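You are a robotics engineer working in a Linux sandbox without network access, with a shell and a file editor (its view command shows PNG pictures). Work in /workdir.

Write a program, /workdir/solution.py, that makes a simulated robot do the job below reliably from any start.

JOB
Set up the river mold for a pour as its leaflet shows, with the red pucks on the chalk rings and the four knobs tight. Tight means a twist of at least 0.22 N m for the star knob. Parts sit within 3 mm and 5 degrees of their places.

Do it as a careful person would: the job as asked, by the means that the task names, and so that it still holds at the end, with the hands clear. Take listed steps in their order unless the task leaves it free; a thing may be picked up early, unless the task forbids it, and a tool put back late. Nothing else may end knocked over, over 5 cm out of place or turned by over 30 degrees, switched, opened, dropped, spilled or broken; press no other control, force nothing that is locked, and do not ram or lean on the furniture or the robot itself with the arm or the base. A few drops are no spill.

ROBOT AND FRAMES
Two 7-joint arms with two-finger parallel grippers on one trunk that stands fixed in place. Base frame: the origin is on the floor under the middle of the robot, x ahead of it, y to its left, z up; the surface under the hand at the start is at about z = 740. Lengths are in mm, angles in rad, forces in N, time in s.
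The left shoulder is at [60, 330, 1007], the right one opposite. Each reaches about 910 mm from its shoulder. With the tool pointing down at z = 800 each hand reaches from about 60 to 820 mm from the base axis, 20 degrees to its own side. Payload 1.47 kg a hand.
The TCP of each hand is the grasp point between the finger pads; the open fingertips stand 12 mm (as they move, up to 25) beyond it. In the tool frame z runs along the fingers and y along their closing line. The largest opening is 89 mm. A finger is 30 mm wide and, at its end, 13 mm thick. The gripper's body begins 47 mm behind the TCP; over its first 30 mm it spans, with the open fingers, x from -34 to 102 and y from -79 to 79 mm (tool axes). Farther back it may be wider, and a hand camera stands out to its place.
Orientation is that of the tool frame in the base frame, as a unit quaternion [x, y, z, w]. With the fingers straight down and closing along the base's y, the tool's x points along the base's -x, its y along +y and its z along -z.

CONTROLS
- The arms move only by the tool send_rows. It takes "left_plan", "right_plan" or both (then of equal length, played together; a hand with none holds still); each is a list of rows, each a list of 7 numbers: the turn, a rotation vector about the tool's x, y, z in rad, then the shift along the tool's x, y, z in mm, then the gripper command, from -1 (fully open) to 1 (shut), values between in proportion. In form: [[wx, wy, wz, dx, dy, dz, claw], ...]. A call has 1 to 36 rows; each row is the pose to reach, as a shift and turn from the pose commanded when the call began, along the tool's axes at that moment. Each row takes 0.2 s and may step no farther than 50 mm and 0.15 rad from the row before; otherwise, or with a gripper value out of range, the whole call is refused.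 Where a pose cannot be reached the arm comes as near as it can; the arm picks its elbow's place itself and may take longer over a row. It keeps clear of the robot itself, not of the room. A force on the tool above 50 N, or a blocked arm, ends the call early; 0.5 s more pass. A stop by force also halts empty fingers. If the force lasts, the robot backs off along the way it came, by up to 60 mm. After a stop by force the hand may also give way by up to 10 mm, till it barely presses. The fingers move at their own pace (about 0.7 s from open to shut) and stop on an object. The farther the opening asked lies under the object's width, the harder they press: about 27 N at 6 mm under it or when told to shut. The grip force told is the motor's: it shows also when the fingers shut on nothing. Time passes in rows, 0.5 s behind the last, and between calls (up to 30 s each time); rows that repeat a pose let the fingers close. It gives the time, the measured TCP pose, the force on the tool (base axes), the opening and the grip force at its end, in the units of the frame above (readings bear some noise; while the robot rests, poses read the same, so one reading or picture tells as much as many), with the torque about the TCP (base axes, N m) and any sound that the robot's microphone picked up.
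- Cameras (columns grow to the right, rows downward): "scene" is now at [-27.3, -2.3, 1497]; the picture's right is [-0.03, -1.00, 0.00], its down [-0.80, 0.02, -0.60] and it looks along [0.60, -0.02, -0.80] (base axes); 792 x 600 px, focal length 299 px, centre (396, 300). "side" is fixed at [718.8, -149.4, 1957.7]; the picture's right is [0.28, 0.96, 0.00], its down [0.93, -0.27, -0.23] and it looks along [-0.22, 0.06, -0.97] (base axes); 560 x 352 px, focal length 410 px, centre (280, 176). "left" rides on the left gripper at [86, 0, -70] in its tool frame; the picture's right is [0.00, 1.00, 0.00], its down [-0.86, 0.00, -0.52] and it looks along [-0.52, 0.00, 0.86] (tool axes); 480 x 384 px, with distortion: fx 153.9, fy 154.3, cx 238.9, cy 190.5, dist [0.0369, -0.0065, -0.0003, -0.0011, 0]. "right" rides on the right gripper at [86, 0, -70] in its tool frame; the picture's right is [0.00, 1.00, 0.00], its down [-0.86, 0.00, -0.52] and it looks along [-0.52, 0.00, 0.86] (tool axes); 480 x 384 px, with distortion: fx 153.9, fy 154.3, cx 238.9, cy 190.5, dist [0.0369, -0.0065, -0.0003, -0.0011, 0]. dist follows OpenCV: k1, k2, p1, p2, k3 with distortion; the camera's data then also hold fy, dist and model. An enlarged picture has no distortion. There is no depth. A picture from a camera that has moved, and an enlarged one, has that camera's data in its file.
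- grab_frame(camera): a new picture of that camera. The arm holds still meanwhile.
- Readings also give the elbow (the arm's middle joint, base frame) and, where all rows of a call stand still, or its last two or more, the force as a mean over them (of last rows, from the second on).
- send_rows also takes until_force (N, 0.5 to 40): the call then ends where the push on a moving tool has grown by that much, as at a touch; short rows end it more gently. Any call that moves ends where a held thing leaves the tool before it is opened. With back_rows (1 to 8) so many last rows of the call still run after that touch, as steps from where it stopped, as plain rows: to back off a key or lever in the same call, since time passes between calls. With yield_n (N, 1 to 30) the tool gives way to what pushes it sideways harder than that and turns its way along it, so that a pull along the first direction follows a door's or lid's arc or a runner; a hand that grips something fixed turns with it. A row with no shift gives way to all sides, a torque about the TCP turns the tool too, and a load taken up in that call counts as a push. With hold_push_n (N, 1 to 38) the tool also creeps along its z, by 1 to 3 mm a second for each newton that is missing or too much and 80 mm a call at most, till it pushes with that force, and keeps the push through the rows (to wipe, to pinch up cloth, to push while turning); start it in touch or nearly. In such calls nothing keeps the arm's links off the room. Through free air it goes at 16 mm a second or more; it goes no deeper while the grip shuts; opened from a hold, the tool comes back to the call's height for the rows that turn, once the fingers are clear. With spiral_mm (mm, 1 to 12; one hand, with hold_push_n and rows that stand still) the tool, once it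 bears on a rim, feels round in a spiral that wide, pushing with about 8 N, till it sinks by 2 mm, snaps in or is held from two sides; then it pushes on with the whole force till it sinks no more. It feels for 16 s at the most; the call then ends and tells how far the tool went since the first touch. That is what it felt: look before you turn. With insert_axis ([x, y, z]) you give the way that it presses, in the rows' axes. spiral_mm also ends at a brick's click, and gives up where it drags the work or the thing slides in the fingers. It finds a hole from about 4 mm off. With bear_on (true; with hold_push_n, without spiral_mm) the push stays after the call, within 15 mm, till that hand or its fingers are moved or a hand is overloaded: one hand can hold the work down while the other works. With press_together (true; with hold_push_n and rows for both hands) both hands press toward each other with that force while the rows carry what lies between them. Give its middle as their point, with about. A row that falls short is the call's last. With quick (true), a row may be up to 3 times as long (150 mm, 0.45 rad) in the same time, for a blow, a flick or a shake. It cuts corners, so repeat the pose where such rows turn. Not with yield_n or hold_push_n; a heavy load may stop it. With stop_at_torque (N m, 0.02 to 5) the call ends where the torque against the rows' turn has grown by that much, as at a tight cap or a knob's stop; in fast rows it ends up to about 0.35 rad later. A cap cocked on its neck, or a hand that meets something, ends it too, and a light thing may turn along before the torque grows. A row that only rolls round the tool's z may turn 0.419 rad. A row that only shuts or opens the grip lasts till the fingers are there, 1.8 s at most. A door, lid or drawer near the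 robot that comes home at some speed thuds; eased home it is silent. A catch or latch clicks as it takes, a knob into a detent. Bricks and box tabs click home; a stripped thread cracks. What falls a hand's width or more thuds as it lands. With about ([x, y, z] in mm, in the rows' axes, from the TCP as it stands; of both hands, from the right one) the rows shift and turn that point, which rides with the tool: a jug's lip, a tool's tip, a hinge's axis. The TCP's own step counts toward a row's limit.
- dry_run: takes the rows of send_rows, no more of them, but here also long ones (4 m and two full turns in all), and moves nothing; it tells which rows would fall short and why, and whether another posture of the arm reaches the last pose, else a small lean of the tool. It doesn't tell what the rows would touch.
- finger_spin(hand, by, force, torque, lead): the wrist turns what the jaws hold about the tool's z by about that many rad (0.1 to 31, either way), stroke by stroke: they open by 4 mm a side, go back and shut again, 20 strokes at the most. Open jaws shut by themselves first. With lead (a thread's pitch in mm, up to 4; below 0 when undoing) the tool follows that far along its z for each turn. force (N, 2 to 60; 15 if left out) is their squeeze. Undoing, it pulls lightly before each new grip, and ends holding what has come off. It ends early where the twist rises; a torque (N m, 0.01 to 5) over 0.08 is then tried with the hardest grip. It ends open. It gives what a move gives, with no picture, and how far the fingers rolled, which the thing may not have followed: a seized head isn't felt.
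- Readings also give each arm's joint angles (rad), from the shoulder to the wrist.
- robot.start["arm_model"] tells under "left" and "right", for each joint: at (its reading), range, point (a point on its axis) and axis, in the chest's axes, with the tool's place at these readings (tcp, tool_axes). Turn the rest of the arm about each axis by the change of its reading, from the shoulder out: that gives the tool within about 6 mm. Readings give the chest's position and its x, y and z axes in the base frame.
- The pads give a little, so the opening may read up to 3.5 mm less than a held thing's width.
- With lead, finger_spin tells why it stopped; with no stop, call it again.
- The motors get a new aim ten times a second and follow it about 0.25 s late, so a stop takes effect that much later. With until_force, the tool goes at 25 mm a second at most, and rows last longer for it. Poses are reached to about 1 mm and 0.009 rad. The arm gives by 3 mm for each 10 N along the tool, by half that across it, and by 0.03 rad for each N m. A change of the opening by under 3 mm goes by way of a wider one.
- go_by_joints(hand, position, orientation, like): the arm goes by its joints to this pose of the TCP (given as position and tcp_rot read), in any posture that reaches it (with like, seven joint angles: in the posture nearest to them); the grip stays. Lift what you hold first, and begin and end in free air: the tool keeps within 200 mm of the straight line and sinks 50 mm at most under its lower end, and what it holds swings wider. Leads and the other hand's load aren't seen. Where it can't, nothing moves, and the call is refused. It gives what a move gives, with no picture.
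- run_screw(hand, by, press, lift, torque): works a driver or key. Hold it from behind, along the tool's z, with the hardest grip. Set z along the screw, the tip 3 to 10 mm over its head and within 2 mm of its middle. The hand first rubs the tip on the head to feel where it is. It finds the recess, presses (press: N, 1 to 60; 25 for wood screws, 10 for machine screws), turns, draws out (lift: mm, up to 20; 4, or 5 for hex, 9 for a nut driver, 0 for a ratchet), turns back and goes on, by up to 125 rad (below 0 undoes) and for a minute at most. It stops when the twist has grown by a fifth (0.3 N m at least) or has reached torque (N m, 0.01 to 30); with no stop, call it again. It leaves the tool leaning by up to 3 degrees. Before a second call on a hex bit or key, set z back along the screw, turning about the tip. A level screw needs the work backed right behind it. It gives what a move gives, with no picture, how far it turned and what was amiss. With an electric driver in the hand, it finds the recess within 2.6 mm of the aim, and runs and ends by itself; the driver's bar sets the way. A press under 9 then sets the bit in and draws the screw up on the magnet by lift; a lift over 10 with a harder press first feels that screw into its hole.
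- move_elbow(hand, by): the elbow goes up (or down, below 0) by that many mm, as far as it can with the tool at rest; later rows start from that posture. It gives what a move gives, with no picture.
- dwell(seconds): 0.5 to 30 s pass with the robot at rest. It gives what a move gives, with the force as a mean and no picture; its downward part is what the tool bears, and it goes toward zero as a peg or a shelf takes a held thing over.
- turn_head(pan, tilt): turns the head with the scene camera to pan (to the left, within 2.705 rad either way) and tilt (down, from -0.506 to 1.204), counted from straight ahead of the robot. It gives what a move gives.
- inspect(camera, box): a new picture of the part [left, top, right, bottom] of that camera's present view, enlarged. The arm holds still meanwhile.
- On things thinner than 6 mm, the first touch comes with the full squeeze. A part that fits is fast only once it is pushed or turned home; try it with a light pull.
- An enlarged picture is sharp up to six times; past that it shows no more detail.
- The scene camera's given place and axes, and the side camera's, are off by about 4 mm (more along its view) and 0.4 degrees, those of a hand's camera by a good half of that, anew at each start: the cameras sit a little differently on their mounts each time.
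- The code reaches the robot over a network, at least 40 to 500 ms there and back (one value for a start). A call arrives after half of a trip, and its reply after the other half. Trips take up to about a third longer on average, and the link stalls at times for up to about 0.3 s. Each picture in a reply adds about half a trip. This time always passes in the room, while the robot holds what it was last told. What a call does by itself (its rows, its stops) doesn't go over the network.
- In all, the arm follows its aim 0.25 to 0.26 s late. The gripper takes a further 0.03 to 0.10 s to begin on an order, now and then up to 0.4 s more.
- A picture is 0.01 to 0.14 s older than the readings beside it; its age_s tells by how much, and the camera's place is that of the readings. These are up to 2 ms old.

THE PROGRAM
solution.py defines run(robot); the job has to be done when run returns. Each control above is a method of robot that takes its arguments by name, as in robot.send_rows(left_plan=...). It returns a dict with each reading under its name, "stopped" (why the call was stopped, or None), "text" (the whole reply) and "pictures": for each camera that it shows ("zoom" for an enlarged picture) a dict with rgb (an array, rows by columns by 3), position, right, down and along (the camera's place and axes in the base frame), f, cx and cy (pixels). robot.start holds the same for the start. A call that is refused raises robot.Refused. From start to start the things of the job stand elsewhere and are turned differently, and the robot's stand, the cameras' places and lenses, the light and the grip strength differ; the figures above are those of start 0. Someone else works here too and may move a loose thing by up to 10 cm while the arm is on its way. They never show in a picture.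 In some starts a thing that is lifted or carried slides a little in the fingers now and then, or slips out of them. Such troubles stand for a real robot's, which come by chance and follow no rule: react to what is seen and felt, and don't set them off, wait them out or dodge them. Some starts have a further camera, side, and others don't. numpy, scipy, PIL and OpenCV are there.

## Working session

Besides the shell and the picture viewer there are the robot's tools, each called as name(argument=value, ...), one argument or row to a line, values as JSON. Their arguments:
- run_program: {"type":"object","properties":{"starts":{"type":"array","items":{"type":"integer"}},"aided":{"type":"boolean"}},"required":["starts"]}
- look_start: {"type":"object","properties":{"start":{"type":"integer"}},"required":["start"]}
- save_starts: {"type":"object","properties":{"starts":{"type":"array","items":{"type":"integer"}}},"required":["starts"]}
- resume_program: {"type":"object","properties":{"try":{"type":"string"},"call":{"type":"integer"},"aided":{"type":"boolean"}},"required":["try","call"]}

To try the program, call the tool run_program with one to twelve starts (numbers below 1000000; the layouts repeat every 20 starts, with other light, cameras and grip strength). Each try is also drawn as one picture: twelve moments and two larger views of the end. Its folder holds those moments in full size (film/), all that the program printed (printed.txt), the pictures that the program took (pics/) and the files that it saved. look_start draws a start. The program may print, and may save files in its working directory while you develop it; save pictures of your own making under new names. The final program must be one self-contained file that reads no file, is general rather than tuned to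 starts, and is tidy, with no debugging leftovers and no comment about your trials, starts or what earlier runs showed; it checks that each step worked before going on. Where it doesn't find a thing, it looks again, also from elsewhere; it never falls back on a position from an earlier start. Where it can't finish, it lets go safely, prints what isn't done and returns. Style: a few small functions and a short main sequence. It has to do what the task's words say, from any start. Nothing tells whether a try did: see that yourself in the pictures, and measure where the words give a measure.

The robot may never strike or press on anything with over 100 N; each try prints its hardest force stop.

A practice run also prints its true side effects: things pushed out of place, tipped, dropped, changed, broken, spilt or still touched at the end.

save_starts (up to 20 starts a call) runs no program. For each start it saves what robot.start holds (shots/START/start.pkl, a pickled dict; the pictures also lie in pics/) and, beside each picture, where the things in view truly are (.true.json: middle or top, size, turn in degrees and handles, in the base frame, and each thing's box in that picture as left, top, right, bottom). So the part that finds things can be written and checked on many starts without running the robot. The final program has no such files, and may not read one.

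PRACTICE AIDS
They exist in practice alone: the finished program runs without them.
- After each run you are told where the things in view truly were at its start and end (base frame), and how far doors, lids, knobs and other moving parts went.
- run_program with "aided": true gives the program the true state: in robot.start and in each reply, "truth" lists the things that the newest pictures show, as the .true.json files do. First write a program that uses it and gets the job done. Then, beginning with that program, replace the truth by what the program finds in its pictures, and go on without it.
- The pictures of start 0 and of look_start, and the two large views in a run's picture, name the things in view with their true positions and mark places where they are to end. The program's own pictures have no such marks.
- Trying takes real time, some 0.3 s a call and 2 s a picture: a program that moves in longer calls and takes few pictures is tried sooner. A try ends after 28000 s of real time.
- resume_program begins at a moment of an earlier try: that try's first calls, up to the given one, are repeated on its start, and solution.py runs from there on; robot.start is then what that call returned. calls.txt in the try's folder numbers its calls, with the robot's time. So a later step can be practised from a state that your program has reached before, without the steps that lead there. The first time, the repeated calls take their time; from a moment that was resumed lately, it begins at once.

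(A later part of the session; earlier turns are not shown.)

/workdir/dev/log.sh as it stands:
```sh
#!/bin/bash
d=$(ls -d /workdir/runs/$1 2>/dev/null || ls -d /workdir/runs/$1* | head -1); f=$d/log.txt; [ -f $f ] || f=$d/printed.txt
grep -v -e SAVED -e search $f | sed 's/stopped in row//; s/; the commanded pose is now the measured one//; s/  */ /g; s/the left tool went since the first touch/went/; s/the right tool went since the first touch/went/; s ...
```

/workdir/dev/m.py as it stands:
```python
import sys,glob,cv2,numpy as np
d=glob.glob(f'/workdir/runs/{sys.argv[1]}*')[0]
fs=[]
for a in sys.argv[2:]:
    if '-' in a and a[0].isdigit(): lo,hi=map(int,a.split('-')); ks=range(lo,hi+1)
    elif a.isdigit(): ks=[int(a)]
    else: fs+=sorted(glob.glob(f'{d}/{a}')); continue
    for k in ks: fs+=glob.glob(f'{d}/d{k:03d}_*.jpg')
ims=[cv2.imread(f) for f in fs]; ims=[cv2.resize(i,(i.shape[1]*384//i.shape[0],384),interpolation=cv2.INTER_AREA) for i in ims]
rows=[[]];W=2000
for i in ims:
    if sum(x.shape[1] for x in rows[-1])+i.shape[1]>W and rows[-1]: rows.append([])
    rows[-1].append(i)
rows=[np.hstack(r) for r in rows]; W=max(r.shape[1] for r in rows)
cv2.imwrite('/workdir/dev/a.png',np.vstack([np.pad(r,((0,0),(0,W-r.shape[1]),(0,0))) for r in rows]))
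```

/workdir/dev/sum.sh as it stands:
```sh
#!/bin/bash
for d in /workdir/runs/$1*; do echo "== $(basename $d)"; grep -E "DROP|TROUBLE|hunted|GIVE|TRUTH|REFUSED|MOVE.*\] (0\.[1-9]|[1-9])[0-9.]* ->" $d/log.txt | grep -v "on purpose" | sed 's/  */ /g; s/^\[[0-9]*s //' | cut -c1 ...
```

run_program(
  starts=[2,5,7,9,12,14],
  aided=true,
)

```text
start 2: the program ran to its end; ended at 1990 s after 935 calls; force stops 0; side effects: none; picture: runs/023_start2/film.png
truly, at the start (base frame, mm): long mold wall middle [714.0, 167.0, 762.0], turned 87.0 degrees; short mold wall middle [623.0, 471.0, 762.0], turned -149.0 degrees; walnut slab middle [490.0, -233.0, 751.0], turned -173.0 degrees; clamp bar middle [424.0, -421.0, 748.0], turned -82.0 degrees; long mold wall middle [517.0, 230.0, 762.0], turned 0.0 degrees; short mold wall middle [530.0, 383.0, 762.0], turned -94.0 degrees; walnut slab middle [598.0, -326.0, 751.0], turned 0.0 degrees; clamp bar middle [425.0, -553.0, 748.0], turned 72.0 degrees; hold-down puck middle [489.0, 152.0, 751.0], turned 147.0 degrees; hold-down puck middle [515.0, 466.0, 751.0], turned 20.0 degrees; hold-down puck middle [378.0, 427.0, 751.0], turned -87.0 degrees; hold-down puck middle [459.0, 427.0, 751.0], turned 102.0 degrees; bubble level middle [586.0, 178.0, 747.0], turned -95.0 degrees; star knob middle [636.0, 91.0, 750.0], turned -14.0 degrees; star knob middle [332.0, -10.0, 750.0], turned 173.0 degrees; star knob middle [639.0, -133.0, 750.0], turned 103.0 degrees
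truly, at the end (base frame, mm): long mold wall middle [531.0, -30.0, 775.0], turned 90.0 degrees; short mold wall middle [465.0, -166.0, 775.0], turned 90.0 degrees; walnut slab middle [429.0, -30.0, 770.0], turned -90.0 degrees; clamp bar middle [465.0, 46.0, 811.0], turned -90.0 degrees; long mold wall middle [399.0, -30.0, 775.0], turned -90.0 degrees; short mold wall middle [465.0, 107.0, 775.0], turned -90.0 degrees; walnut slab middle [502.0, -29.0, 770.0], turned 90.0 degrees; clamp bar middle [464.0, -105.0, 811.0], turned 90.0 degrees; hold-down puck middle [509.0, -104.0, 792.0], turned -123.0 degrees; hold-down puck middle [420.0, -104.0, 792.0], turned -50.0 degrees; hold-down puck middle [510.0, 45.0, 792.0], turned -135.0 degrees; hold-down puck middle [422.0, 45.0, 792.0], turned 52.0 degrees; bubble level middle [586.0, 178.0, 747.0], turned -95.0 degrees; star knob middle [555.0, -105.0, 836.0], turned -126.0 degrees; star knob middle [375.0, 45.0, 836.0], turned 163.0 degrees; star knob middle [375.0, -105.0, 836.0], turned 88.0 degrees
Trying again: dropped on purpose.
Trying again: dropped on purpose.
Trying again: a slab is not where it was.
Trying again: dropped on purpose.
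Stopped: a knob is not to be found.
Not done: knob, 1 of 4 not in place.
Not done: level, 1 of 1 not in place.

start 5: the program ran to its end; ended at 907 s after 455 calls; force stops 0; side effects: none; picture: runs/023_start5/film.png
truly, at the start (base frame, mm): long mold wall middle [507.0, 114.0, 762.0], turned 0.0 degrees; short mold wall middle [475.0, 213.0, 762.0], turned -83.0 degrees; walnut slab middle [456.0, -285.0, 751.0], turned -6.0 degrees; clamp bar middle [449.0, -456.0, 748.0], turned -95.0 degrees; long mold wall middle [472.0, 157.0, 762.0], turned 2.0 degrees; short mold wall middle [680.0, 365.0, 762.0], turned -53.0 degrees; walnut slab middle [517.0, -380.0, 751.0], turned 175.0 degrees; clamp bar middle [545.0, -584.0, 748.0], turned -140.0 degrees; hold-down puck middle [425.0, 371.0, 751.0], turned 167.0 degrees; hold-down puck middle [380.0, 291.0, 751.0], turned 121.0 degrees; hold-down puck middle [592.0, 232.0, 751.0], turned -37.0 degrees; hold-down puck middle [356.0, 352.0, 751.0], turned -168.0 degrees; bubble level middle [575.0, 381.0, 747.0], turned -54.0 degrees; star knob middle [642.0, -300.0, 750.0], turned 1.0 degrees; star knob middle [627.0, -96.0, 750.0], turned 160.0 degrees; star knob middle [610.0, -21.0, 750.0], turned -115.0 degrees
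truly, at the end (base frame, mm): long mold wall middle [538.0, -80.0, 776.0], turned 90.0 degrees; short mold wall middle [465.0, -216.0, 775.0], turned -90.0 degrees; walnut slab middle [484.0, -80.0, 770.0], turned 90.0 degrees; clamp bar middle [449.0, -456.0, 748.0], turned -95.0 degrees; long mold wall middle [399.0, -79.0, 775.0], turned -90.0 degrees; short mold wall middle [464.0, 56.0, 775.0], turned -90.0 degrees; walnut slab middle [513.0, -62.0, 810.0], turned -28.0 degrees; clamp bar middle [545.0, -584.0, 748.0], turned -140.0 degrees; hold-down puck middle [425.0, 371.0, 751.0], turned 167.0 degrees; hold-down puck middle [380.0, 291.0, 751.0], turned 121.0 degrees; hold-down puck middle [592.0, 232.0, 751.0], turned -37.0 degrees; hold-down puck middle [356.0, 352.0, 751.0], turned -168.0 degrees; bubble level middle [575.0, 381.0, 747.0], turned -54.0 degrees; star knob middle [643.0, -318.0, 750.0], turned -28.0 degrees; star knob middle [627.0, -96.0, 750.0], turned 160.0 degrees; star knob middle [610.0, -21.0, 750.0], turned -115.0 degrees
Trying again: dropped on purpose.
Trying again: dropped on purpose.
Trying again: a slab is not where it was.
Trying again: a slab is not where it was.
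Stopped: no hand finds a way to bring a long wall to its place.
Not done: long wall, 1 of 2 not in place.
Not done: slab, 2 of 2 not in place.
Not done: puck, 4 of 4 not in place.
Not done: clamp bar, 2 of 2 not in place.
Not done: knob, 4 of 4 not in place.
Not done: level, 1 of 1 not in place.

start 7: the program ran to its end; ended at 1326 s after 685 calls; force stops 0; side effects: none; picture: runs/023_start7/film.png
truly, at the start (base frame, mm): long mold wall middle [598.0, 88.0, 762.0], turned -6.0 degrees; short mold wall middle [787.0, 238.0, 762.0], turned 69.0 degrees; walnut slab middle [555.0, -326.0, 751.0], turned 1.0 degrees; clamp bar middle [570.0, -498.0, 748.0], turned -105.0 degrees; long mold wall middle [605.0, 137.0, 762.0], turned 0.0 degrees; short mold wall middle [670.0, 378.0, 762.0], turned 57.0 degrees; walnut slab middle [568.0, -405.0, 751.0], turned -175.0 degrees; clamp bar middle [637.0, -587.0, 748.0], turned -94.0 degrees; hold-down puck middle [489.0, 214.0, 751.0], turned 32.0 degrees; hold-down puck middle [435.0, 180.0, 751.0], turned -169.0 degrees; hold-down puck middle [449.0, 273.0, 751.0], turned 154.0 degrees; hold-down puck middle [629.0, 283.0, 751.0], turned 80.0 degrees; bubble level middle [672.0, 195.0, 747.0], turned -113.0 degrees; star knob middle [711.0, -229.0, 750.0], turned 72.0 degrees; star knob middle [707.0, -3.0, 750.0], turned -95.0 degrees; star knob middle [750.0, -133.0, 750.0], turned -102.0 degrees
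truly, at the end (base frame, mm): long mold wall middle [499.0, -130.0, 775.0], turned -90.0 degrees; short mold wall middle [564.0, -266.0, 775.0], turned 90.0 degrees; walnut slab middle [600.0, -129.0, 770.0], turned 90.0 degrees; clamp bar middle [570.0, -498.0, 748.0], turned -105.0 degrees; long mold wall middle [631.0, -130.0, 775.0], turned 90.0 degrees; short mold wall middle [564.0, 6.0, 775.0], turned 90.0 degrees; walnut slab middle [528.0, -130.0, 770.0], turned -90.0 degrees; clamp bar middle [637.0, -587.0, 748.0], turned -94.0 degrees; hold-down puck middle [489.0, 214.0, 751.0], turned 32.0 degrees; hold-down puck middle [435.0, 180.0, 751.0], turned -169.0 degrees; hold-down puck middle [503.0, 125.0, 751.0], turned 67.0 degrees; hold-down puck middle [629.0, 283.0, 751.0], turned 80.0 degrees; bubble level middle [672.0, 195.0, 747.0], turned -113.0 degrees; star knob middle [711.0, -229.0, 750.0], turned 72.0 degrees; star knob middle [721.0, -27.0, 750.0], turned -90.0 degrees; star knob middle [750.0, -133.0, 750.0], turned -102.0 degrees
Trying again: dropped on purpose.
Trying again: dropped on purpose.
Trying again: dropped on purpose.
Trying again: the fingers did not get down to a short wall.
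Stopped: a short wall is not to be found.
Not done: short wall, 1 of 2 not in place.
Not done: puck, 4 of 4 not in place.
Not done: clamp bar, 2 of 2 not in place.
Not done: knob, 4 of 4 not in place.
Not done: level, 1 of 1 not in place.

start 9: the program ran to its end; ended at 867 s after 261 calls; force stops 0; side effects: none; picture: runs/023_start9/film.png
truly, at the start (base frame, mm): long mold wall middle [429.0, 113.0, 762.0], turned -91.0 degrees; short mold wall middle [528.0, 60.0, 762.0], turned -81.0 degrees; walnut slab middle [610.0, -350.0, 751.0], turned -7.0 degrees; clamp bar middle [626.0, -523.0, 748.0], turned -94.0 degrees; long mold wall middle [606.0, 134.0, 762.0], turned -2.0 degrees; short mold wall middle [667.0, 232.0, 762.0], turned 143.0 degrees; walnut slab middle [616.0, -452.0, 751.0], turned 179.0 degrees; clamp bar middle [692.0, -589.0, 748.0], turned -85.0 degrees; hold-down puck middle [654.0, 80.0, 751.0], turned -161.0 degrees; hold-down puck middle [491.0, 261.0, 751.0], turned -59.0 degrees; hold-down puck middle [620.0, 327.0, 751.0], turned -65.0 degrees; hold-down puck middle [486.0, 333.0, 751.0], turned 68.0 degrees; bubble level middle [796.0, 134.0, 747.0], turned 165.0 degrees; star knob middle [551.0, 243.0, 750.0], turned -107.0 degrees; star knob middle [778.0, -143.0, 750.0], turned -105.0 degrees; star knob middle [716.0, -136.0, 750.0], turned 112.0 degrees
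truly, at the end (base frame, mm): long mold wall middle [499.0, -130.0, 775.0], turned -90.0 degrees; short mold wall middle [528.0, 60.0, 762.0], turned -81.0 degrees; walnut slab middle [610.0, -350.0, 751.0], turned -7.0 degrees; clamp bar middle [626.0, -523.0, 748.0], turned -94.0 degrees; long mold wall middle [653.0, 170.0, 746.0], turned -22.0 degrees; short mold wall middle [681.0, 261.0, 762.0], turned 139.0 degrees; walnut slab middle [616.0, -452.0, 751.0], turned 179.0 degrees; clamp bar middle [692.0, -589.0, 748.0], turned -85.0 degrees; hold-down puck middle [655.0, 81.0, 751.0], turned -161.0 degrees; hold-down puck middle [491.0, 261.0, 751.0], turned -59.0 degrees; hold-down puck middle [620.0, 327.0, 751.0], turned -65.0 degrees; hold-down puck middle [486.0, 333.0, 751.0], turned 68.0 degrees; bubble level middle [812.0, 169.0, 747.0], turned 166.0 degrees; star knob middle [557.0, 257.0, 750.0], turned -96.0 degrees; star knob middle [778.0, -143.0, 750.0], turned -105.0 degrees; star knob middle [716.0, -136.0, 750.0], turned 112.0 degrees
Trying again: dropped on purpose.
Trying again: the fingers missed a long wall.
Stopped: a long wall is not to be found.
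Not done: long wall, 1 of 2 not in place.
Not done: short wall, 2 of 2 not in place.
Not done: slab, 2 of 2 not in place.
Not done: puck, 4 of 4 not in place.
Not done: clamp bar, 2 of 2 not in place.
Not done: knob, 4 of 4 not in place.
Not done: level, 1 of 1 not in place.

start 12: the program ran to its end; ended at 1461 s after 984 calls; force stops 0; side effects: none; picture: runs/023_start12/film.png
truly, at the start (base frame, mm): long mold wall middle [424.0, 73.0, 762.0], turned -89.0 degrees; short mold wall middle [624.0, 273.0, 762.0], turned -158.0 degrees; walnut slab middle [568.0, -294.0, 751.0], turned 5.0 degrees; clamp bar middle [641.0, -496.0, 748.0], turned -77.0 degrees; long mold wall middle [605.0, 187.0, 762.0], turned 0.0 degrees; short mold wall middle [547.0, 124.0, 762.0], turned 118.0 degrees; walnut slab middle [676.0, -409.0, 751.0], turned 178.0 degrees; clamp bar middle [583.0, -575.0, 748.0], turned 82.0 degrees; hold-down puck middle [758.0, 79.0, 751.0], turned 67.0 degrees; hold-down puck middle [688.0, 129.0, 751.0], turned -29.0 degrees; hold-down puck middle [497.0, 289.0, 751.0], turned 145.0 degrees; hold-down puck middle [755.0, 367.0, 751.0], turned -25.0 degrees; bubble level middle [508.0, 357.0, 747.0], turned 25.0 degrees; star knob middle [789.0, 298.0, 750.0], turned -140.0 degrees; star knob middle [699.0, 36.0, 750.0], turned -61.0 degrees; star knob middle [425.0, -186.0, 750.0], turned -166.0 degrees
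truly, at the end (base frame, mm): long mold wall middle [499.0, -80.0, 775.0], turned -90.0 degrees; short mold wall middle [565.0, 56.0, 775.0], turned 90.0 degrees; walnut slab middle [601.0, -79.0, 770.0], turned 90.0 degrees; clamp bar middle [565.0, -4.0, 811.0], turned -90.0 degrees; long mold wall middle [631.0, -79.0, 775.0], turned 90.0 degrees; short mold wall middle [565.0, -216.0, 775.0], turned -90.0 degrees; walnut slab middle [529.0, -79.0, 770.0], turned -90.0 degrees; clamp bar middle [565.0, -154.0, 811.0], turned 90.0 degrees; hold-down puck middle [610.0, -153.0, 792.0], turned 37.0 degrees; hold-down puck middle [519.0, -154.0, 792.0], turned -59.0 degrees; hold-down puck middle [611.0, -5.0, 792.0], turned -79.0 degrees; hold-down puck middle [520.0, -4.0, 792.0], turned -64.0 degrees; bubble level middle [471.0, -80.0, 761.0], turned -25.0 degrees; star knob middle [655.0, -5.0, 836.0], turned -127.0 degrees; star knob middle [475.0, -155.0, 836.0], turned -53.0 degrees; star knob middle [475.0, -5.0, 836.0], turned 16.0 degrees
Trying again: dropped on purpose.
Trying again: dropped on purpose.
Trying again: dropped on purpose.
Trying again: dropped on purpose.

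start 14: the program ran to its end; ended at 717 s after 323 calls; force stops 0; side effects: none; picture: runs/023_start14/film.png
truly, at the start (base frame, mm): long mold wall middle [590.0, 79.0, 762.0], turned 7.0 degrees; short mold wall middle [393.0, 278.0, 762.0], turned 170.0 degrees; walnut slab middle [597.0, -327.0, 751.0], turned -3.0 degrees; clamp bar middle [495.0, -520.0, 748.0], turned -90.0 degrees; long mold wall middle [555.0, 137.0, 762.0], turned 0.0 degrees; short mold wall middle [735.0, 194.0, 762.0], turned -75.0 degrees; walnut slab middle [598.0, -432.0, 751.0], turned 2.0 degrees; clamp bar middle [593.0, -650.0, 748.0], turned -25.0 degrees; hold-down puck middle [381.0, 10.0, 751.0], turned 102.0 degrees; hold-down puck middle [651.0, 253.0, 751.0], turned 168.0 degrees; hold-down puck middle [512.0, 183.0, 751.0], turned 24.0 degrees; hold-down puck middle [449.0, 177.0, 751.0], turned -116.0 degrees; bubble level middle [577.0, 297.0, 747.0], turned -113.0 degrees; star knob middle [377.0, -54.0, 750.0], turned -131.0 degrees; star knob middle [656.0, -256.0, 750.0], turned -161.0 degrees; star knob middle [664.0, -53.0, 750.0], turned -11.0 degrees
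truly, at the end (base frame, mm): long mold wall middle [581.0, -130.0, 775.0], turned -90.0 degrees; short mold wall middle [516.0, 6.0, 775.0], turned 90.0 degrees; walnut slab middle [597.0, -327.0, 751.0], turned -3.0 degrees; clamp bar middle [495.0, -520.0, 748.0], turned -90.0 degrees; long mold wall middle [449.0, -130.0, 775.0], turned -90.0 degrees; short mold wall middle [545.0, -6.0, 803.0], turned -153.0 degrees; walnut slab middle [598.0, -432.0, 751.0], turned 2.0 degrees; clamp bar middle [593.0, -650.0, 748.0], turned -25.0 degrees; hold-down puck middle [381.0, 10.0, 751.0], turned 102.0 degrees; hold-down puck middle [651.0, 253.0, 751.0], turned 168.0 degrees; hold-down puck middle [512.0, 183.0, 751.0], turned 24.0 degrees; hold-down puck middle [449.0, 177.0, 751.0], turned -116.0 degrees; bubble level middle [577.0, 297.0, 747.0], turned -113.0 degrees; star knob middle [377.0, -54.0, 750.0], turned -131.0 degrees; star knob middle [656.0, -256.0, 750.0], turned -161.0 degrees; star knob middle [664.0, -53.0, 750.0], turned -11.0 degrees
Trying again: dropped on purpose.
Trying again: dropped on purpose.
Stopped: a short wall is not to be found.
Not done: short wall, 1 of 2 not in place.
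Not done: slab, 2 of 2 not in place.
Not done: puck, 4 of 4 not in place.
Not done: clamp bar, 2 of 2 not in place.
Not done: knob, 4 of 4 not in place.
Not done: level, 1 of 1 not in place.
```

```bash
cd /workdir; dev/sum.sh 023; grep -h "OUT OF" runs/023*/log.txt | cut -c1-1500
```

```text
== 023_start12
#110] DROP short wall 0.69 [ 582.3 -118.6 907.9]
#134] hunted short wall 0.65 0.9 [ 559.57 -126.15 764.3 ] 1.57 33
#134] TRUTH long mold wall [635.0, -80.0, 776.0] 90.0 tilt 11
#134] TRUTH short mold wall [560.0, -127.0, 765.0] 164.0 tilt 90
#134] MOVE long wall right [639. -79.55 796.78] 0.1 -> [631.11 -79.12 797. ] 3.1
#200] MOVE short wall right [ 538.36 -120.32 764.3 ] 1.57 -> [475. 30.33 945.79] 5.1
#296] DROP slab 0.41 [ 625. -274.4 891.5]
#320] hunted slab 0.69 1.23 [ 647.66 -273.53 773.69] 0.0 83
#429] DROP (lean) wall [630.74 -78.86 797. ]
#432] TRUTH long mold wall [635.0, -80.0, 776.0] 90.0 tilt 11
#432] MOVE long wall right [639.17 -79.7 796.78] 0.1 -> [631.11 -79.12 797. ] 16.1
#523] DROP puck 0.79 [534.9 64.1 896.3]
#529] TRUTH hold-down puck [528.0, 126.0, 751.0] -140.0 tilt 180
#686] TRUTH hold-down puck [611.0, -5.0, 792.0] -79.0 tilt 180
#762] DROP knob 0.0 [ 761.7 -282.4 892.5]
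#768] TRUTH hold-down puck [611.0, -5.0, 792.0] -79.0 tilt 180
#981] TRUTH hold-down puck [611.0, -5.0, 792.0] -79.0 tilt 180
== 023_start14
#50] hunted knob 0.54 0.91 [664.07 -53.38 750. ] 0.0 11
#105] DROP long wall 0.12 [594.3 49.8 907.3]
#220] DROP short wall 0.28 [540.7 -14.6 908.9]
#292] hunted short wall 0.18 0.35 [626.12 564.49 759.09] 0.9 68
#304] hunted short wall 0.15 0.18 [530.55 562.02 756.51] 1.19 70
#322] hunted short wall 0.43 0.18 [ 370.57 -589.49 749.96] 1.44 73
#322] TRUTH short mold wall [545.0, -6.0, 803.0] -153.0 tilt 90
#322] GIVE UP a short wall is not to be found
== 023_start2
#48] DROP long wall 0.83 [564.6 -2.7 907.4]
#72] hunted long wall 0.84 1.08 [597.95 -24.17 765.26] 1.57 13
#116] hunted knob 0.09 0.2 [546.2 363.24 755.28] 1.29 19
#136] hunted knob 0.15 0.1 [542.28 598.5 757.42] 1.86 22
#154] hunted knob 0.22 0.37 [551.05 748.22 756.5 ] 1.33 25
#172] hunted knob 0.05 0.23 [ 280.93 -428.74 759.52] 1.97 28
#172] TRUTH long mold wall [598.0, -24.0, 766.0] 43.0 tilt 90
#231] MOVE long wall left [582.98 -8.05 765.26] 1.57 -> [385. -30.33 945.79] 3.8
#404] DROP slab 0.0 [ 625.5 -325.2 890.6]
#462] TROUBLE a slab is not where it was
#740] DROP knob 0.81 [415. 29.2 895.1]
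#792] hunted knob 0.3 0.5 [ 466.98 -134.01 786.27] 0.85 208
#820] hunted knob 0.16 0.32 [540.34 761.79 758.98] 1.83 212
#838] hunted knob 0.07 0.23 [ 270.32 -430.32 754.19] 1.18 215
#931] GIVE UP a knob is not to be found
== 023_start5
#85] DROP long wall 0.0 [503.9 117.5 912.4]
#257] DROP slab 0.55 [ 486.9 -229.2 891.5]
#276] hunted slab 0.67 0.94 [ 526.91 -270.4 773.07] 3.14 87
#276] TRUTH walnut slab [528.0, -271.0, 773.0] 179.0 tilt 180
#276] MOVE slab right [ 526.91 -270.4 762.07] 3.14 -> [394. 36.42 949.9 ] 5.0
#292] TROUBLE a slab is not where it was
#319] hunted slab 0.54 0.75 [ 467.61 -302.43 783.72] 2.88 93
#319] TRUTH long mold wall [538.0, -80.0, 776.0] 90.0 tilt 21
#319] TRUTH walnut slab [468.0, -302.0, 784.0] -123.0 tilt 17
#359] TROUBLE a slab is not where it was
#382] hunted slab 0.28 0.33 [ 280.32 -128.83 766.36] 1.15 108
#412] hunted slab 0.72 1.24 [511.84 -62.11 810.12] 0.0 112
#434] hunted slab 0.72 1.24 [482.93 -79.87 769.6 ] 0.0 115
#450] hunted knob 0.63 0.85 [626.22 -95.82 750. ] 0.0 117
#450] TRUTH long mold wall [538.0, -80.0, 776.0] 90.0 tilt 21
#450] TRUTH long mold wall [538.0, -80.0, 776.0] 90.0 tilt 21
#450] GIVE UP no hand finds a way to bring a long wall to its place
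== 023_start7
#50] hunted knob 0.66 1.1 [ 709.26 -228.37 750. ] 0.0 11
#98] DROP long wall 0.65 [628.4 -51.4 909.1]
#122] hunted long wall 0.82 1.04 [634.4 -36.83 764.88] 1.57 25
#122] TRUTH long mold wall [634.0, -37.0, 765.0] 43.0 tilt 90
#122] MOVE long wall right [619.38 -20.75 764.88] 1.57 -> [475. 30.33 945.79] 4.3
#289] DROP short wall 0.0 [560.5 152.4 907.8]
#313] hunted short wall 0.48 0.76 [573.65 109.48 746. ] 1.57 75
#329] hunted short wall 0.86 1.19 [575.96 110.2 746. ] 1.57 77
#329] TRUTH short mold wall [575.0, 110.0, 746.0] -94.0 tilt 90
#329] MOVE short wall left [575.6 88.2 746. ] 1.57 -> [385. -30.33 945.79] 3.6
#514] MOVE long wall right [ 636.26 -129.5 796.78] 0.1 -> [ 631.21 -129.42 797. ] 16.1
#552] DROP puck 0.5 [517.5 128. 895.9]
#558] TRUTH hold-down puck [503.0, 125.0, 751.0] 67.0 tilt 180
#558] TRUTH hold-down puck [503.0, 125.0, 751.0] 67.0 tilt 180
#573] TROUBLE the fingers did not get down to a short wall
#589] hunted short wall 0.16 0.03 [ 422.15 -221.28 746. ] 1.57 147
#624] hunted short wall 0.16 -0.07 [ 671.64 -631.89 752.01] 1.35 152
#640] hunted short wall 0.18 -0.07 [421.99 -47.23 749.89] 1.4 154
#672] hunted short wall 0.19 0.38 [672.08 565.67 758.86] 0.89 159
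#684] hunted short wall 0.15 0.23 [574.76 561.83 755.11] 1.22 161
#684] TRUTH hold-down puck [503.0, 125.0, 751.0] 67.0 tilt 180
#684] GIVE UP a short wall is not to be found
== 023_start9
#49] DROP long wall 0.26 [592.5 65.6 909.5]
#101] hunted long wall 0.51 0.39 [421.05 238.07 746. ] 1.57 17
#101] TRUTH long mold wall [653.0, 170.0, 746.0] -22.0 tilt 90
#137] MOVE long wall left [399.05 238.1 746. ] 1.57 -> [385. -30.33 945.79] 3.9
#149] TROUBLE the fingers missed a long wall
#168] hunted long wall 0.35 0.19 [422.84 239.05 746. ] 1.57 35
#180] hunted long wall 0.45 0.35 [422.97 238.1 746. ] 1.57 37
#192] hunted long wall 0.38 0.31 [421.29 551.93 746. ] 1.57 39
#220] hunted long wall 0.16 0.14 [592.9 563.6 754.43] 1.2 43
#254] hunted long wall 0.41 0.26 [ 421.48 -497.56 746. ] 1.57 48
#260] TRUTH long mold wall [653.0, 170.0, 746.0] -22.0 tilt 90
#260] GIVE UP a long wall is not to be found
```

```bash
cd /workdir && dev/log.sh 023_start9 | grep -v review | sed -n '1,40p' | cut -c1-150; python3 dev/m.py 023_start9 12-17
```

```text
[60s #31] calibration [-5.47 6.48 5.94 0.45 -3.65 -2.35 0.96 0.61 0.77 0.62 1.89 2.78 0.78 -0.32 -0.86] [0.75 1.03 1.25 0.84 0.34 0.55]
[60s #31] mold [ 565.5 -129.75 759. ] -1.4051058584873103e-05 head [ 1.57 2.47 -13. 3.56 -7.8 -2.07]
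[60s #31] MOVE long wall left [606.55 134.06 784. ] 0.0 -> [ 499.5 -129.75 797. ] 2.8
[90s #39] sight long wall 0.98 [ 1.5 -0.5 -0. 0. 0. -0.9] 10
[95s #41] sight long wall 0.93 [-0.7 0.5 0. 0. 0. 0.8] 11
[99s #44] at grasp [-1.9 -0.2 1.2 -2. -2. 1.3]
[100s #45] width 12.0
[107s #49] DROP long wall 0.26 [592.5 65.6 909.5]
[108s #50] TROUBLE dropped on purpose
[113s #53] hand at [592.5 65.6 909.4]
[300s #101] hunted long wall 0.51 0.39 [421.05 238.07 746. ] 1.57 17
[300s #101] TRUTH long mold wall [653.0, 170.0, 746.0] -22.0 tilt 90
[300s #101] MOVE long wall left [429.69 113.04 784. ] 0.0 -> [ 499.5 -129.75 797. ] 2.8
[321s #106] sight long wall 0.98 [ 0.8 -0.4 0. 0. 0. 1.5] 18
[325s #108] sight long wall 0.94 [-0.6 0.3 -0. 0. 0. -1.9] 19
[329s #111] at grasp [ 2.2 -0.6 -0.4 1.4 1.4 -1.7]
[330s #112] width 12.1
[336s #115] watch 0.68 0.68 moved [ 1.1 0.1 -1.3 0.1 -3.2 -1.9] 21 off [ 0.8 0.4 109.1 -1.9 -2.8 -2.1]
[343s #119] watch 0.77 0.77 moved [ 0.2 -0.1 -0. 0. 1.2 1. ] 23 off [ 0.4 0.7 12.9 -2.2 -2.1 -1.1]
[346s #123] > left 5 (left hand): touch [0.2, -0.4, -1.9] [0.05, -0.01, 0.02]
[346s #123] watch 0.86 0.86 moved [ 0. 0. -0.1 -0. -0.6 1. ] 25 off [-0. 0.5 4.2 -1.9 0. 1.3]
[355s #127] watch 0.87 0.87 moved [ 0.1 0.1 0.2 -0. 1.2 -0.2] 27 off [-0.1 -0.4 -0.5 3.5 1.6 1.7]
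[359s #131] > left 1 (left hand): touch [0.0, -0.5, 1.5] [-0.06, 0.0, -0.04]
[359s #131] watch 0.86 0.86 moved [ 0.1 0. 0.1 -0. -0.1 0.1] 29 off [-0. -0.4 -0.4 2.4 1.6 1.5]
[366s #137] check 0.90 0.90 moved [-0. 0.4 -0. -0. -1.1 0.3] 31 off [-0. -0. -0.5 2.4 0.4 1.8] at [ 499.46 -129.73 796.52]
[366s #137] MOVE long wall left [399.05 238.1 746. ] 1.57 -> [385. -30.33 945.79] 3.9
[374s #143] sight long wall 0.31 [-3.1 -0. 2. 0. -0.3 -0. ] 32
[380s #145] sight long wall 0.68 [ 1. -0. 1.4 -0. 0.3 0. ] 33
[384s #148] at grasp [ 0.7 0.5 0.2 -4.3 -4.2 -1.1]
[386s #149] width 0.1
[386s #149] TROUBLE the fingers missed a long wall
[390s #152] hand at [424.9 285.8 766.7]
[442s #168] hunted long wall 0.35 0.19 [422.84 239.05 746. ] 1.57 35
[498s #180] hunted long wall 0.45 0.35 [422.97 238.1 746. ] 1.57 37
[553s #192] hunted long wall 0.38 0.31 [421.29 551.93 746. ] 1.57 39
[675s #220] hunted long wall 0.16 0.14 [592.9 563.6 754.43] 1.2 43
[823s #254] hunted long wall 0.41 0.26 [ 421.48 -497.56 746. ] 1.57 48
[851s #260] TRUTH long mold wall [653.0, 170.0, 746.0] -22.0 tilt 90
[851s #260] GIVE UP a long wall is not to be found
```

View /workdir/dev/a.png

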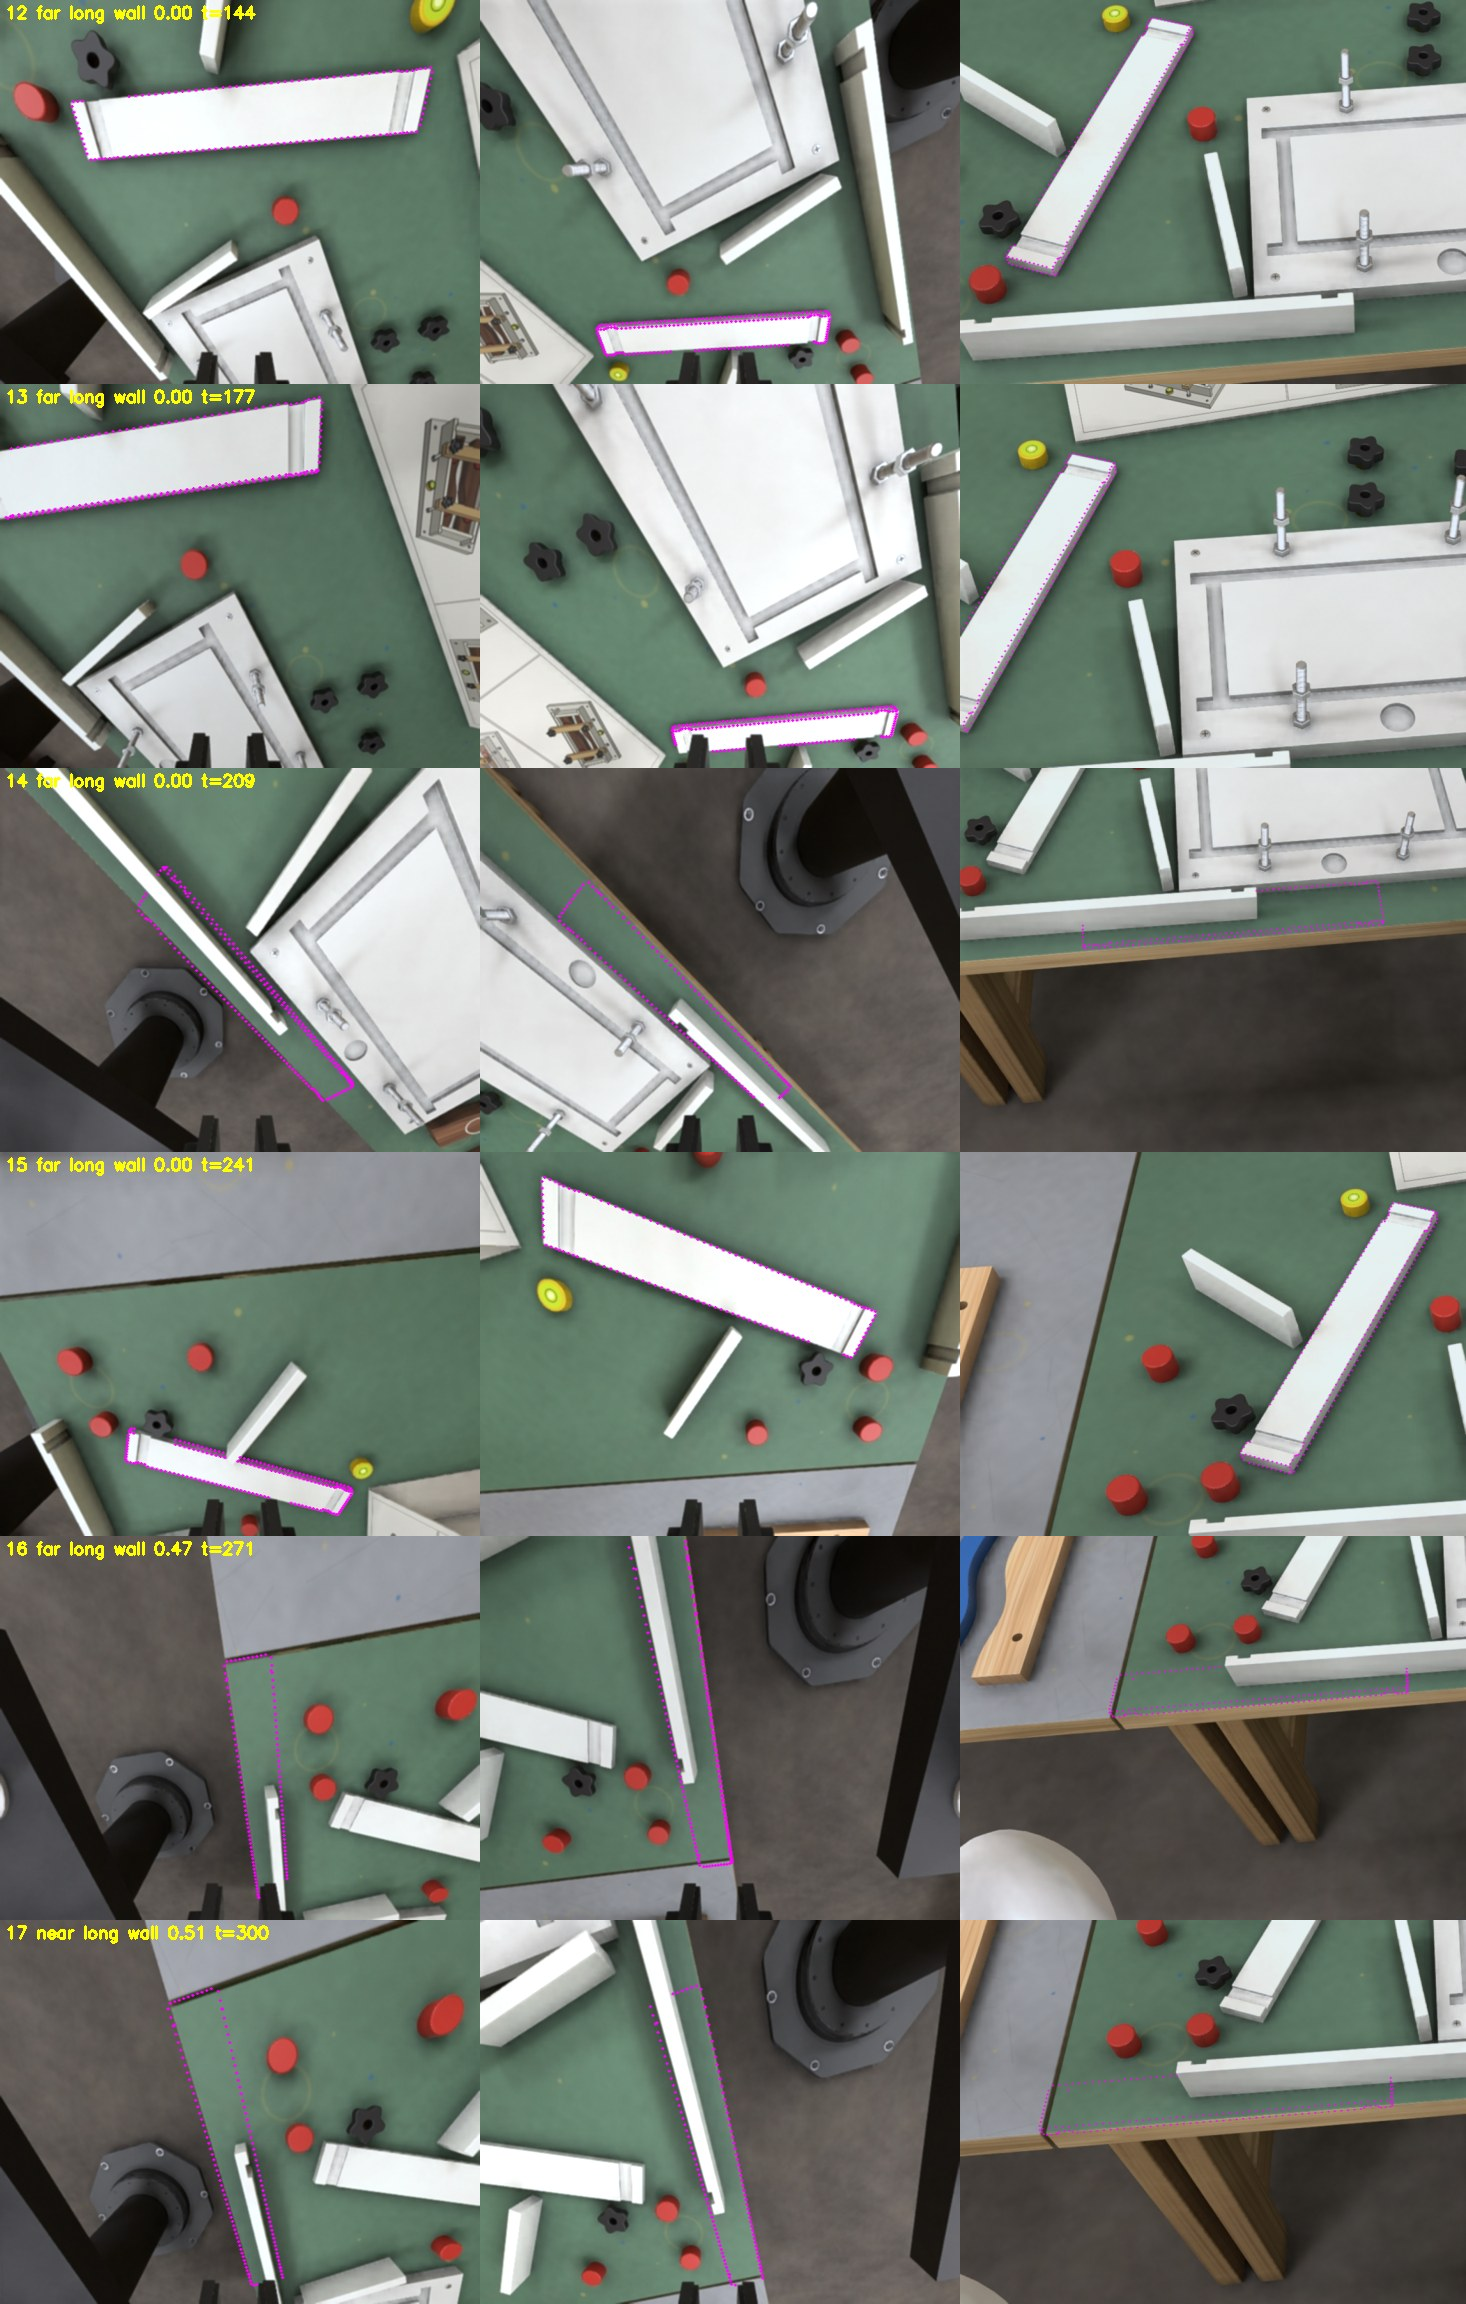

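```bash
cd /workdir && dev/log.sh 023_start7 | awk -F'#' '{split($2,a,"]"); if (a[1]>=440 && a[1]<=580) print}' | grep -v -e "review [pck].*loose" -e "review level" | cut -c1-150
```

```text
[743s #440] > right 2 (right hand): touch [0.1, 0.6, 1.5] [0.04, 0.03, 0.03]
[748s #442] sight slab 0.7 [ 1.7 2.7 0. 0. 0. -1.4] 111
[748s #442] check 0.59 0.59 moved [-1.7 1.4 -1.9 0. 1.1 1. ] 113 off [ 0. 4.1 -1.9 0. 1.1 -0.3] at [ 530.41 -129.23 779.06]
[748s #442] MOVE drag slab right [ 530.41 -129.23 781. ] 0.0 -> [ 526.31 -129.19 781. ] 3.0
[756s #450] sight slab 0.7 [ 0.1 -2.3 -0. 0. 0. 0.3] 114
[758s #452] > right 2 (right hand): touch [0.0, -0.1, 0.3] [-0.02, 0.01, 0.01]
[763s #454] sight slab 0.66 [ 0.2 2. -0. 0. 0. 1.6] 115
[763s #454] check 0.64 0.64 moved [-0.8 0.7 0.3 -0. -2.1 -1.1] 117 off [-0.6 2.7 0.3 -0. -2.1 0.5] at [ 529.03 -128.59 781.28]
[763s #454] MOVE slab right [ 554. -325.42 762. ] 0.0 -> [ 582.61 -129.31 781. ] 14.5
[770s #461] sight slab 0.8 [ 2.9 -1.1 -0. 0. 0. 0.2] 118
[774s #463] sight slab 0.76 [-0.1 0.6 -0. 0. 0. 0.7] 119
[777s #466] at grasp [ 2.4 0.1 -2.3 -2. 4. -1.1]
[778s #467] width 36.4
[783s #470] watch 0.63 0.63 moved [-4. -0.1 -0.9 0. 4. -8.2] 121 off [ -3.1 -0.5 102.8 -0.8 1.2 -11.2]
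[787s #474] watch 0.70 0.70 moved [ 0.4 -0.5 -1.2 0. -2.1 -0.3] 123 off [-0.6 -0.6 45. 1.1 0.6 -4.1]
[791s #478] watch 0.65 0.65 moved [ 0.7 0.2 -0.2 -0. -1.5 -1.6] 125 off [ 1. -0.5 -0.6 -1.6 -3.2 3.1]
[795s #484] check 0.77 0.77 moved [ 0.1 0.5 0.4 -0. 0.1 -0. ] 127 off [ 1.1 0. -0.2 -1.6 -3.1 3.1] at [ 582.57 -128.22 780.79]
[795s #484] MOVE drag slab right [ 582.57 -128.22 781. ] 0.0 -> [ 604.11 -129.36 781. ] 3.0
[804s #491] sight slab 0.54 [0. 0.2 0. 0. 0. 0.3] 128
[811s #495] sight slab 0.68 [ 1.5 4. 0. 0. 0. 19.4] 129
[811s #495] check 0.73 0.73 moved [-0.9 0.2 -0.8 -0. -1.4 1.9] 131 off [ 0.6 4.1 -0.8 0. -1.4 21.3] at [ 600.01 -128.75 780.16]
[811s #495] MOVE drag slab right [ 600.01 -128.75 781. ] 0.0 -> [ 604.11 -129.36 781. ] 3.1
[818s #503] sight slab 0.62 [1. 0.2 0. 0. 0. 2.3] 132
[825s #507] sight slab 0.74 [ 1.4 2.6 -0. 0. 0. 2.7] 133
[825s #507] check 0.73 0.73 moved [-0.6 -0.8 -0.3 -0. -1.2 -0.6] 135 off [ 0.8 1.9 -0.3 -0. -1.2 2.1] at [ 602.26 -128.54 780.66]
[832s #514] review long wall seated 0.75 0.75 [-0.5 -0.4 0. 0. 0. -0.6]
[832s #514] review short wall seated 0.98 0.98 [-1.6 -0. 0. 0. 0. 1.4]
[832s #514] review slab seated 0.66 0.62 [ 0.1 -0.2 -0. 0. 0. -13. ]
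[832s #514] review long wall seated 0.61 0.61 [ 0. -5.5 -0.2 100. 0.1 2.5]
[832s #514] review short wall seated 0.95 0.95 [2.1 0.5 0. 0. 0. 1.7]
[832s #514] MOVE long wall right [ 636.26 -129.5 796.78] 0.1 -> [ 631.21 -129.42 797. ] 16.1
[841s #521] sight long wall 0.94 [ 1. 3.4 -0.3 -0. -0.2 -1.8] 136
[844s #523] sight long wall 0.92 [-0.2 1.4 -0.1 -0. 0.2 1.6] 137
[847s #526] at grasp [-1.9 -0. -0.3 -0.5 -0.9 -7.9]
[848s #527] width 12.6
[850s #528] > right 2 (right hand): touch [0.9, -0.8, 0.4] [-0.09, -0.08, 0.05]
[850s #528] watch 0.78 0.78 moved [-0.9 0.2 -0.2 -0. -2.1 0. ] 139 off [-0. 1.2 0.1 8.8 -1.9 1.9]
[854s #534] check 0.79 0.79 moved [-0. -0.5 -0. 0. 1.1 -1. ] 141 off [-0. 0.8 0.1 8.8 -0.8 0.8] at [ 630.45 -129.44 797.07]
[854s #534] MOVE puck left [450.67 273.72 762. ] 0.0 -> [520.76 -53.88 803. ] 4.5
[868s #542] sight puck 0.82 [-1.3 -1.5 0. 0. 0. -0. ] 142
[872s #544] sight puck 0.91 [ 0.3 0.3 -0. 0. 0. 0. ] 143
[875s #547] at grasp [-1.3 0.4 1.2 -4.8 -5.4 -0.3]
[876s #548] width 26.2
[882s #552] > left heard: thud [-0.6, 0.1, 0.3] [-0.02, -0.02, -0.01]
[882s #552] DROP puck 0.5 [517.5 128. 895.9]
[883s #553] TROUBLE dropped on purpose
[887s #556] hand at [517.5 128. 896. ]
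[891s #558] review long wall seated 0.73 0.73 [-0.4 -0.3 0. 0. 0. -0.5]
[891s #558] review short wall seated 0.98 0.98 [-2. -0.3 -0. 0. 0. -1. ]
[891s #558] review long wall seated 0.63 0.63 [-0.1 -0.1 0. 0. 0. -0.6]
[891s #558] review short wall seated 0.97 0.97 [ 2.4 0.7 0. 0. 0. -0.8]
[891s #558] TRUTH hold-down puck [503.0, 125.0, 751.0] 67.0 tilt 180
[891s #558] review long wall seated 0.73 0.73 [-0.5 -0.4 0. 0. 0. -0.6]
[891s #558] review short wall seated 0.98 0.98 [-2. -0.3 0. 0. 0. -1.2]
[891s #558] review long wall seated 0.63 0.63 [-0.2 -0.1 0. 0. 0. -0.3]
[891s #558] review short wall loose 0.98 0.98 [ 0.2 -0.1 0. 0. 0. 0.4]
[891s #558] TRUTH hold-down puck [503.0, 125.0, 751.0] 67.0 tilt 180
[891s #558] MOVE short wall right [ 562.67 -264.95 797. ] 0.0 -> [ 564.92 -265.28 797. ] 9.5
[900s #568] sight short wall 0.99 [ 0.5 0.5 -0. 0. 0. 2.8] 144
[903s #570] sight short wall 0.88 [ 1. 0. 0. 0. 0. -1.5] 145
[907s #573] > right 2 (right hand): touch [-0.4, 0.7, 0.5] [0.02, 0.0, 0.04]
[907s #573] at grasp [ 0.6 -0. -6.4 0. 2. -0.5]
[907s #573] TROUBLE the fingers did not get down to a short wall
[907s #573] hand at [ 564.7 -264.4 804.5]
[910s #575] review long wall seated 0.75 0.75 [-0.4 -0.3 0. 0. 0. -0.5]
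[910s #575] review short wall seated 0.98 0.98 [-2. -0.2 0. 0. 0. 0.1]
[910s #575] review long wall seated 0.66 0.66 [-0.1 -0.5 0. 0. 0. 2.5]
```

```bash
cd /workdir && grep -h "review.*seated" runs/023*/log.txt | sed 's/.*review //' | awk '{n=($2=="wall")?$1" "$2:$1; i=($2=="wall")?4:3; print n, $i, $(i+1)}' | sort | awk '{k=($2=="wall")?$1" "$2:$1; s[k]=s[k]" "$(NF-1)"/"$NF} END{for(k in s) print k":"s[k]}'; grep -h -E "aim|check.*803\.|check.* 802\." runs/023_start{2,12}/log.txt | sed 's/  */ /g' | cut -c1-130
```

```text
long wall: 0.46/0.32 0.61/0.61 0.62/0.49 0.63/0.63 0.63/0.63 0.63/0.63 0.66/0.66 0.72/0.68 0.72/0.72 0.73/0.73 0.73/0.73 0.75/0.75 0.75/0.75 0.75/0.75 0.76/0.74 0.76/0.75 0.76/0.76 0.76/0.76 0.76/0.76 0.77/0.77 0.79/0.79 0.79/0.79 0.8/0.8 0.8/0.8 0.81/0.81 0.81/0.81 0.82/0.81 0.82/0.82 0.82/0.82 0.83/0.81 0.83/0.83 0.83/0.83 0.83/0.83 0.84/0.83 0.85/0.85 0.85/0.85 0.86/0.85 0.87/0.85 0.87/0.87 0.87/0.87 0.87/0.87 0.87/0.87 0.87/0.87 0.87/0.87 0.88/0.88 0.89/0.89 0.89/0.89
puck: 0.67/0.67 0.67/0.67 0.79/0.79 0.82/0.82 0.85/0.85 0.9/0.9 0.95/0.95 0.96/0.96 0.97/0.97
level: 0.75/0.75
short wall: 0.48/0.48 0.71/0.71 0.76/0.54 0.84/0.84 0.86/0.86 0.92/0.92 0.92/0.92 0.92/0.92 0.93/0.93 0.94/0.94 0.94/0.94 0.95/0.95 0.95/0.95 0.95/0.95 0.96/0.96 0.96/0.96 0.96/0.96 0.97/0.97 0.97/0.97 0.97/0.97 0.97/0.97 0.98/0.98 0.98/0.98 0.98/0.98 0.98/0.98 0.98/0.98 0.98/0.98 0.98/0.98 0.98/0.98 0.98/0.98 0.98/0.98 0.98/0.98 0.98/0.98 0.98/0.98 0.99/0.99 0.99/0.99 0.99/0.99 0.99/0.99
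slab: 0.66/0.62 0.78/0.76 0.79/0.74 0.81/0.75 0.85/0.78
[772s #279] check 0.75 0.75 moved [-0.2 0.2 -0. -0. -0.3 -0. ] 60 off [-0.2 -0.2 -0.7 6.5 1.3 -7.3] at [464.06 -29.46 802.31]
[1188s #542] aim [-0.53 -0.61 0. ]
[1194s #548] check 0.72 0.72 moved [ 2. 0.8 -0.4 -0.1 -0. -0. ] 142 off [ 1.5 0.2 -0.4 -0.5 -0.6 1.4] at [421.37 45.34 802.56]
[1232s #575] aim [ 0.56 -0.56 0. ]
[1238s #581] check 0.84 0.84 moved [-0.4 -0.4 0.1 -0. -0. 0. ] 154 off [ 0.2 -0.9 0.1 -0.9 -2.3 5. ] at [509.02 44.96 803.12]
[1278s #609] aim [0.65 0.15 0. ]
[1284s #615] check 0.83 0.83 moved [-0.3 0.8 0.3 0. -0. 0. ] 166 off [ 0.4 0.9 0.3 1.4 -0.4 -0.5] at [ 420.2 -103.91 803.29]
[1328s #645] aim [ 1.06 -0.1 0. ]
[1332s #650] aim [-0.09 0.22 0. ]
[1338s #656] check 0.79 0.79 moved [-0.7 -0. -0.2 -0. 0.1 -0. ] 180 off [-0.8 0.2 -0.2 -2. -2.3 -1.4] at [ 508.47 -103.92 802.76]
[830s #501] aim [-0.77 0.14 0. ]
[836s #507] check 0.79 0.79 moved [ 0.1 -0. -0.1 0.1 -0. 0. ] 141 off [-0.7 0.1 -0.1 3.7 -1.7 3.1] at [ 519.94 -153.47 802.89]
[908s #557] aim [2.33 0.05 0. ]
[912s #562] aim [-2.94 -1.14 0. ]
[917s #567] aim [ 0.75 -0.53 0. ]
[923s #573] check 0.79 0.87 moved [ 0.8 0.3 -0. 0. -0. -0. ] 159 off [ 1.6 -0.2 -0. -3.7 3.6 2.1] at [611.72 -3.94 802.96]
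[955s #600] aim [ 0.94 -0.5 0. ]
[959s #605] aim [-0.62 0.2 0. ]
[965s #611] check 0.71 0.71 moved [ 0.4 -0. -0.4 -0. 0. -0. ] 173 off [-0.3 0.2 -0.4 -0.8 1.2 5.3] at [520.22 -3.37 802.59]
[1048s #669] aim [ 1.77 -0.47 0. ]
[1053s #674] aim [-0.25 0.96 0. ]
[1058s #680] check 0.79 0.79 moved [ 0. 0.1 -0.4 0.1 -0. 0. ] 197 off [-0.2 1. -0.4 -2.2 -0.6 -4.5] at [ 610.12 -152.67 802.64]
```

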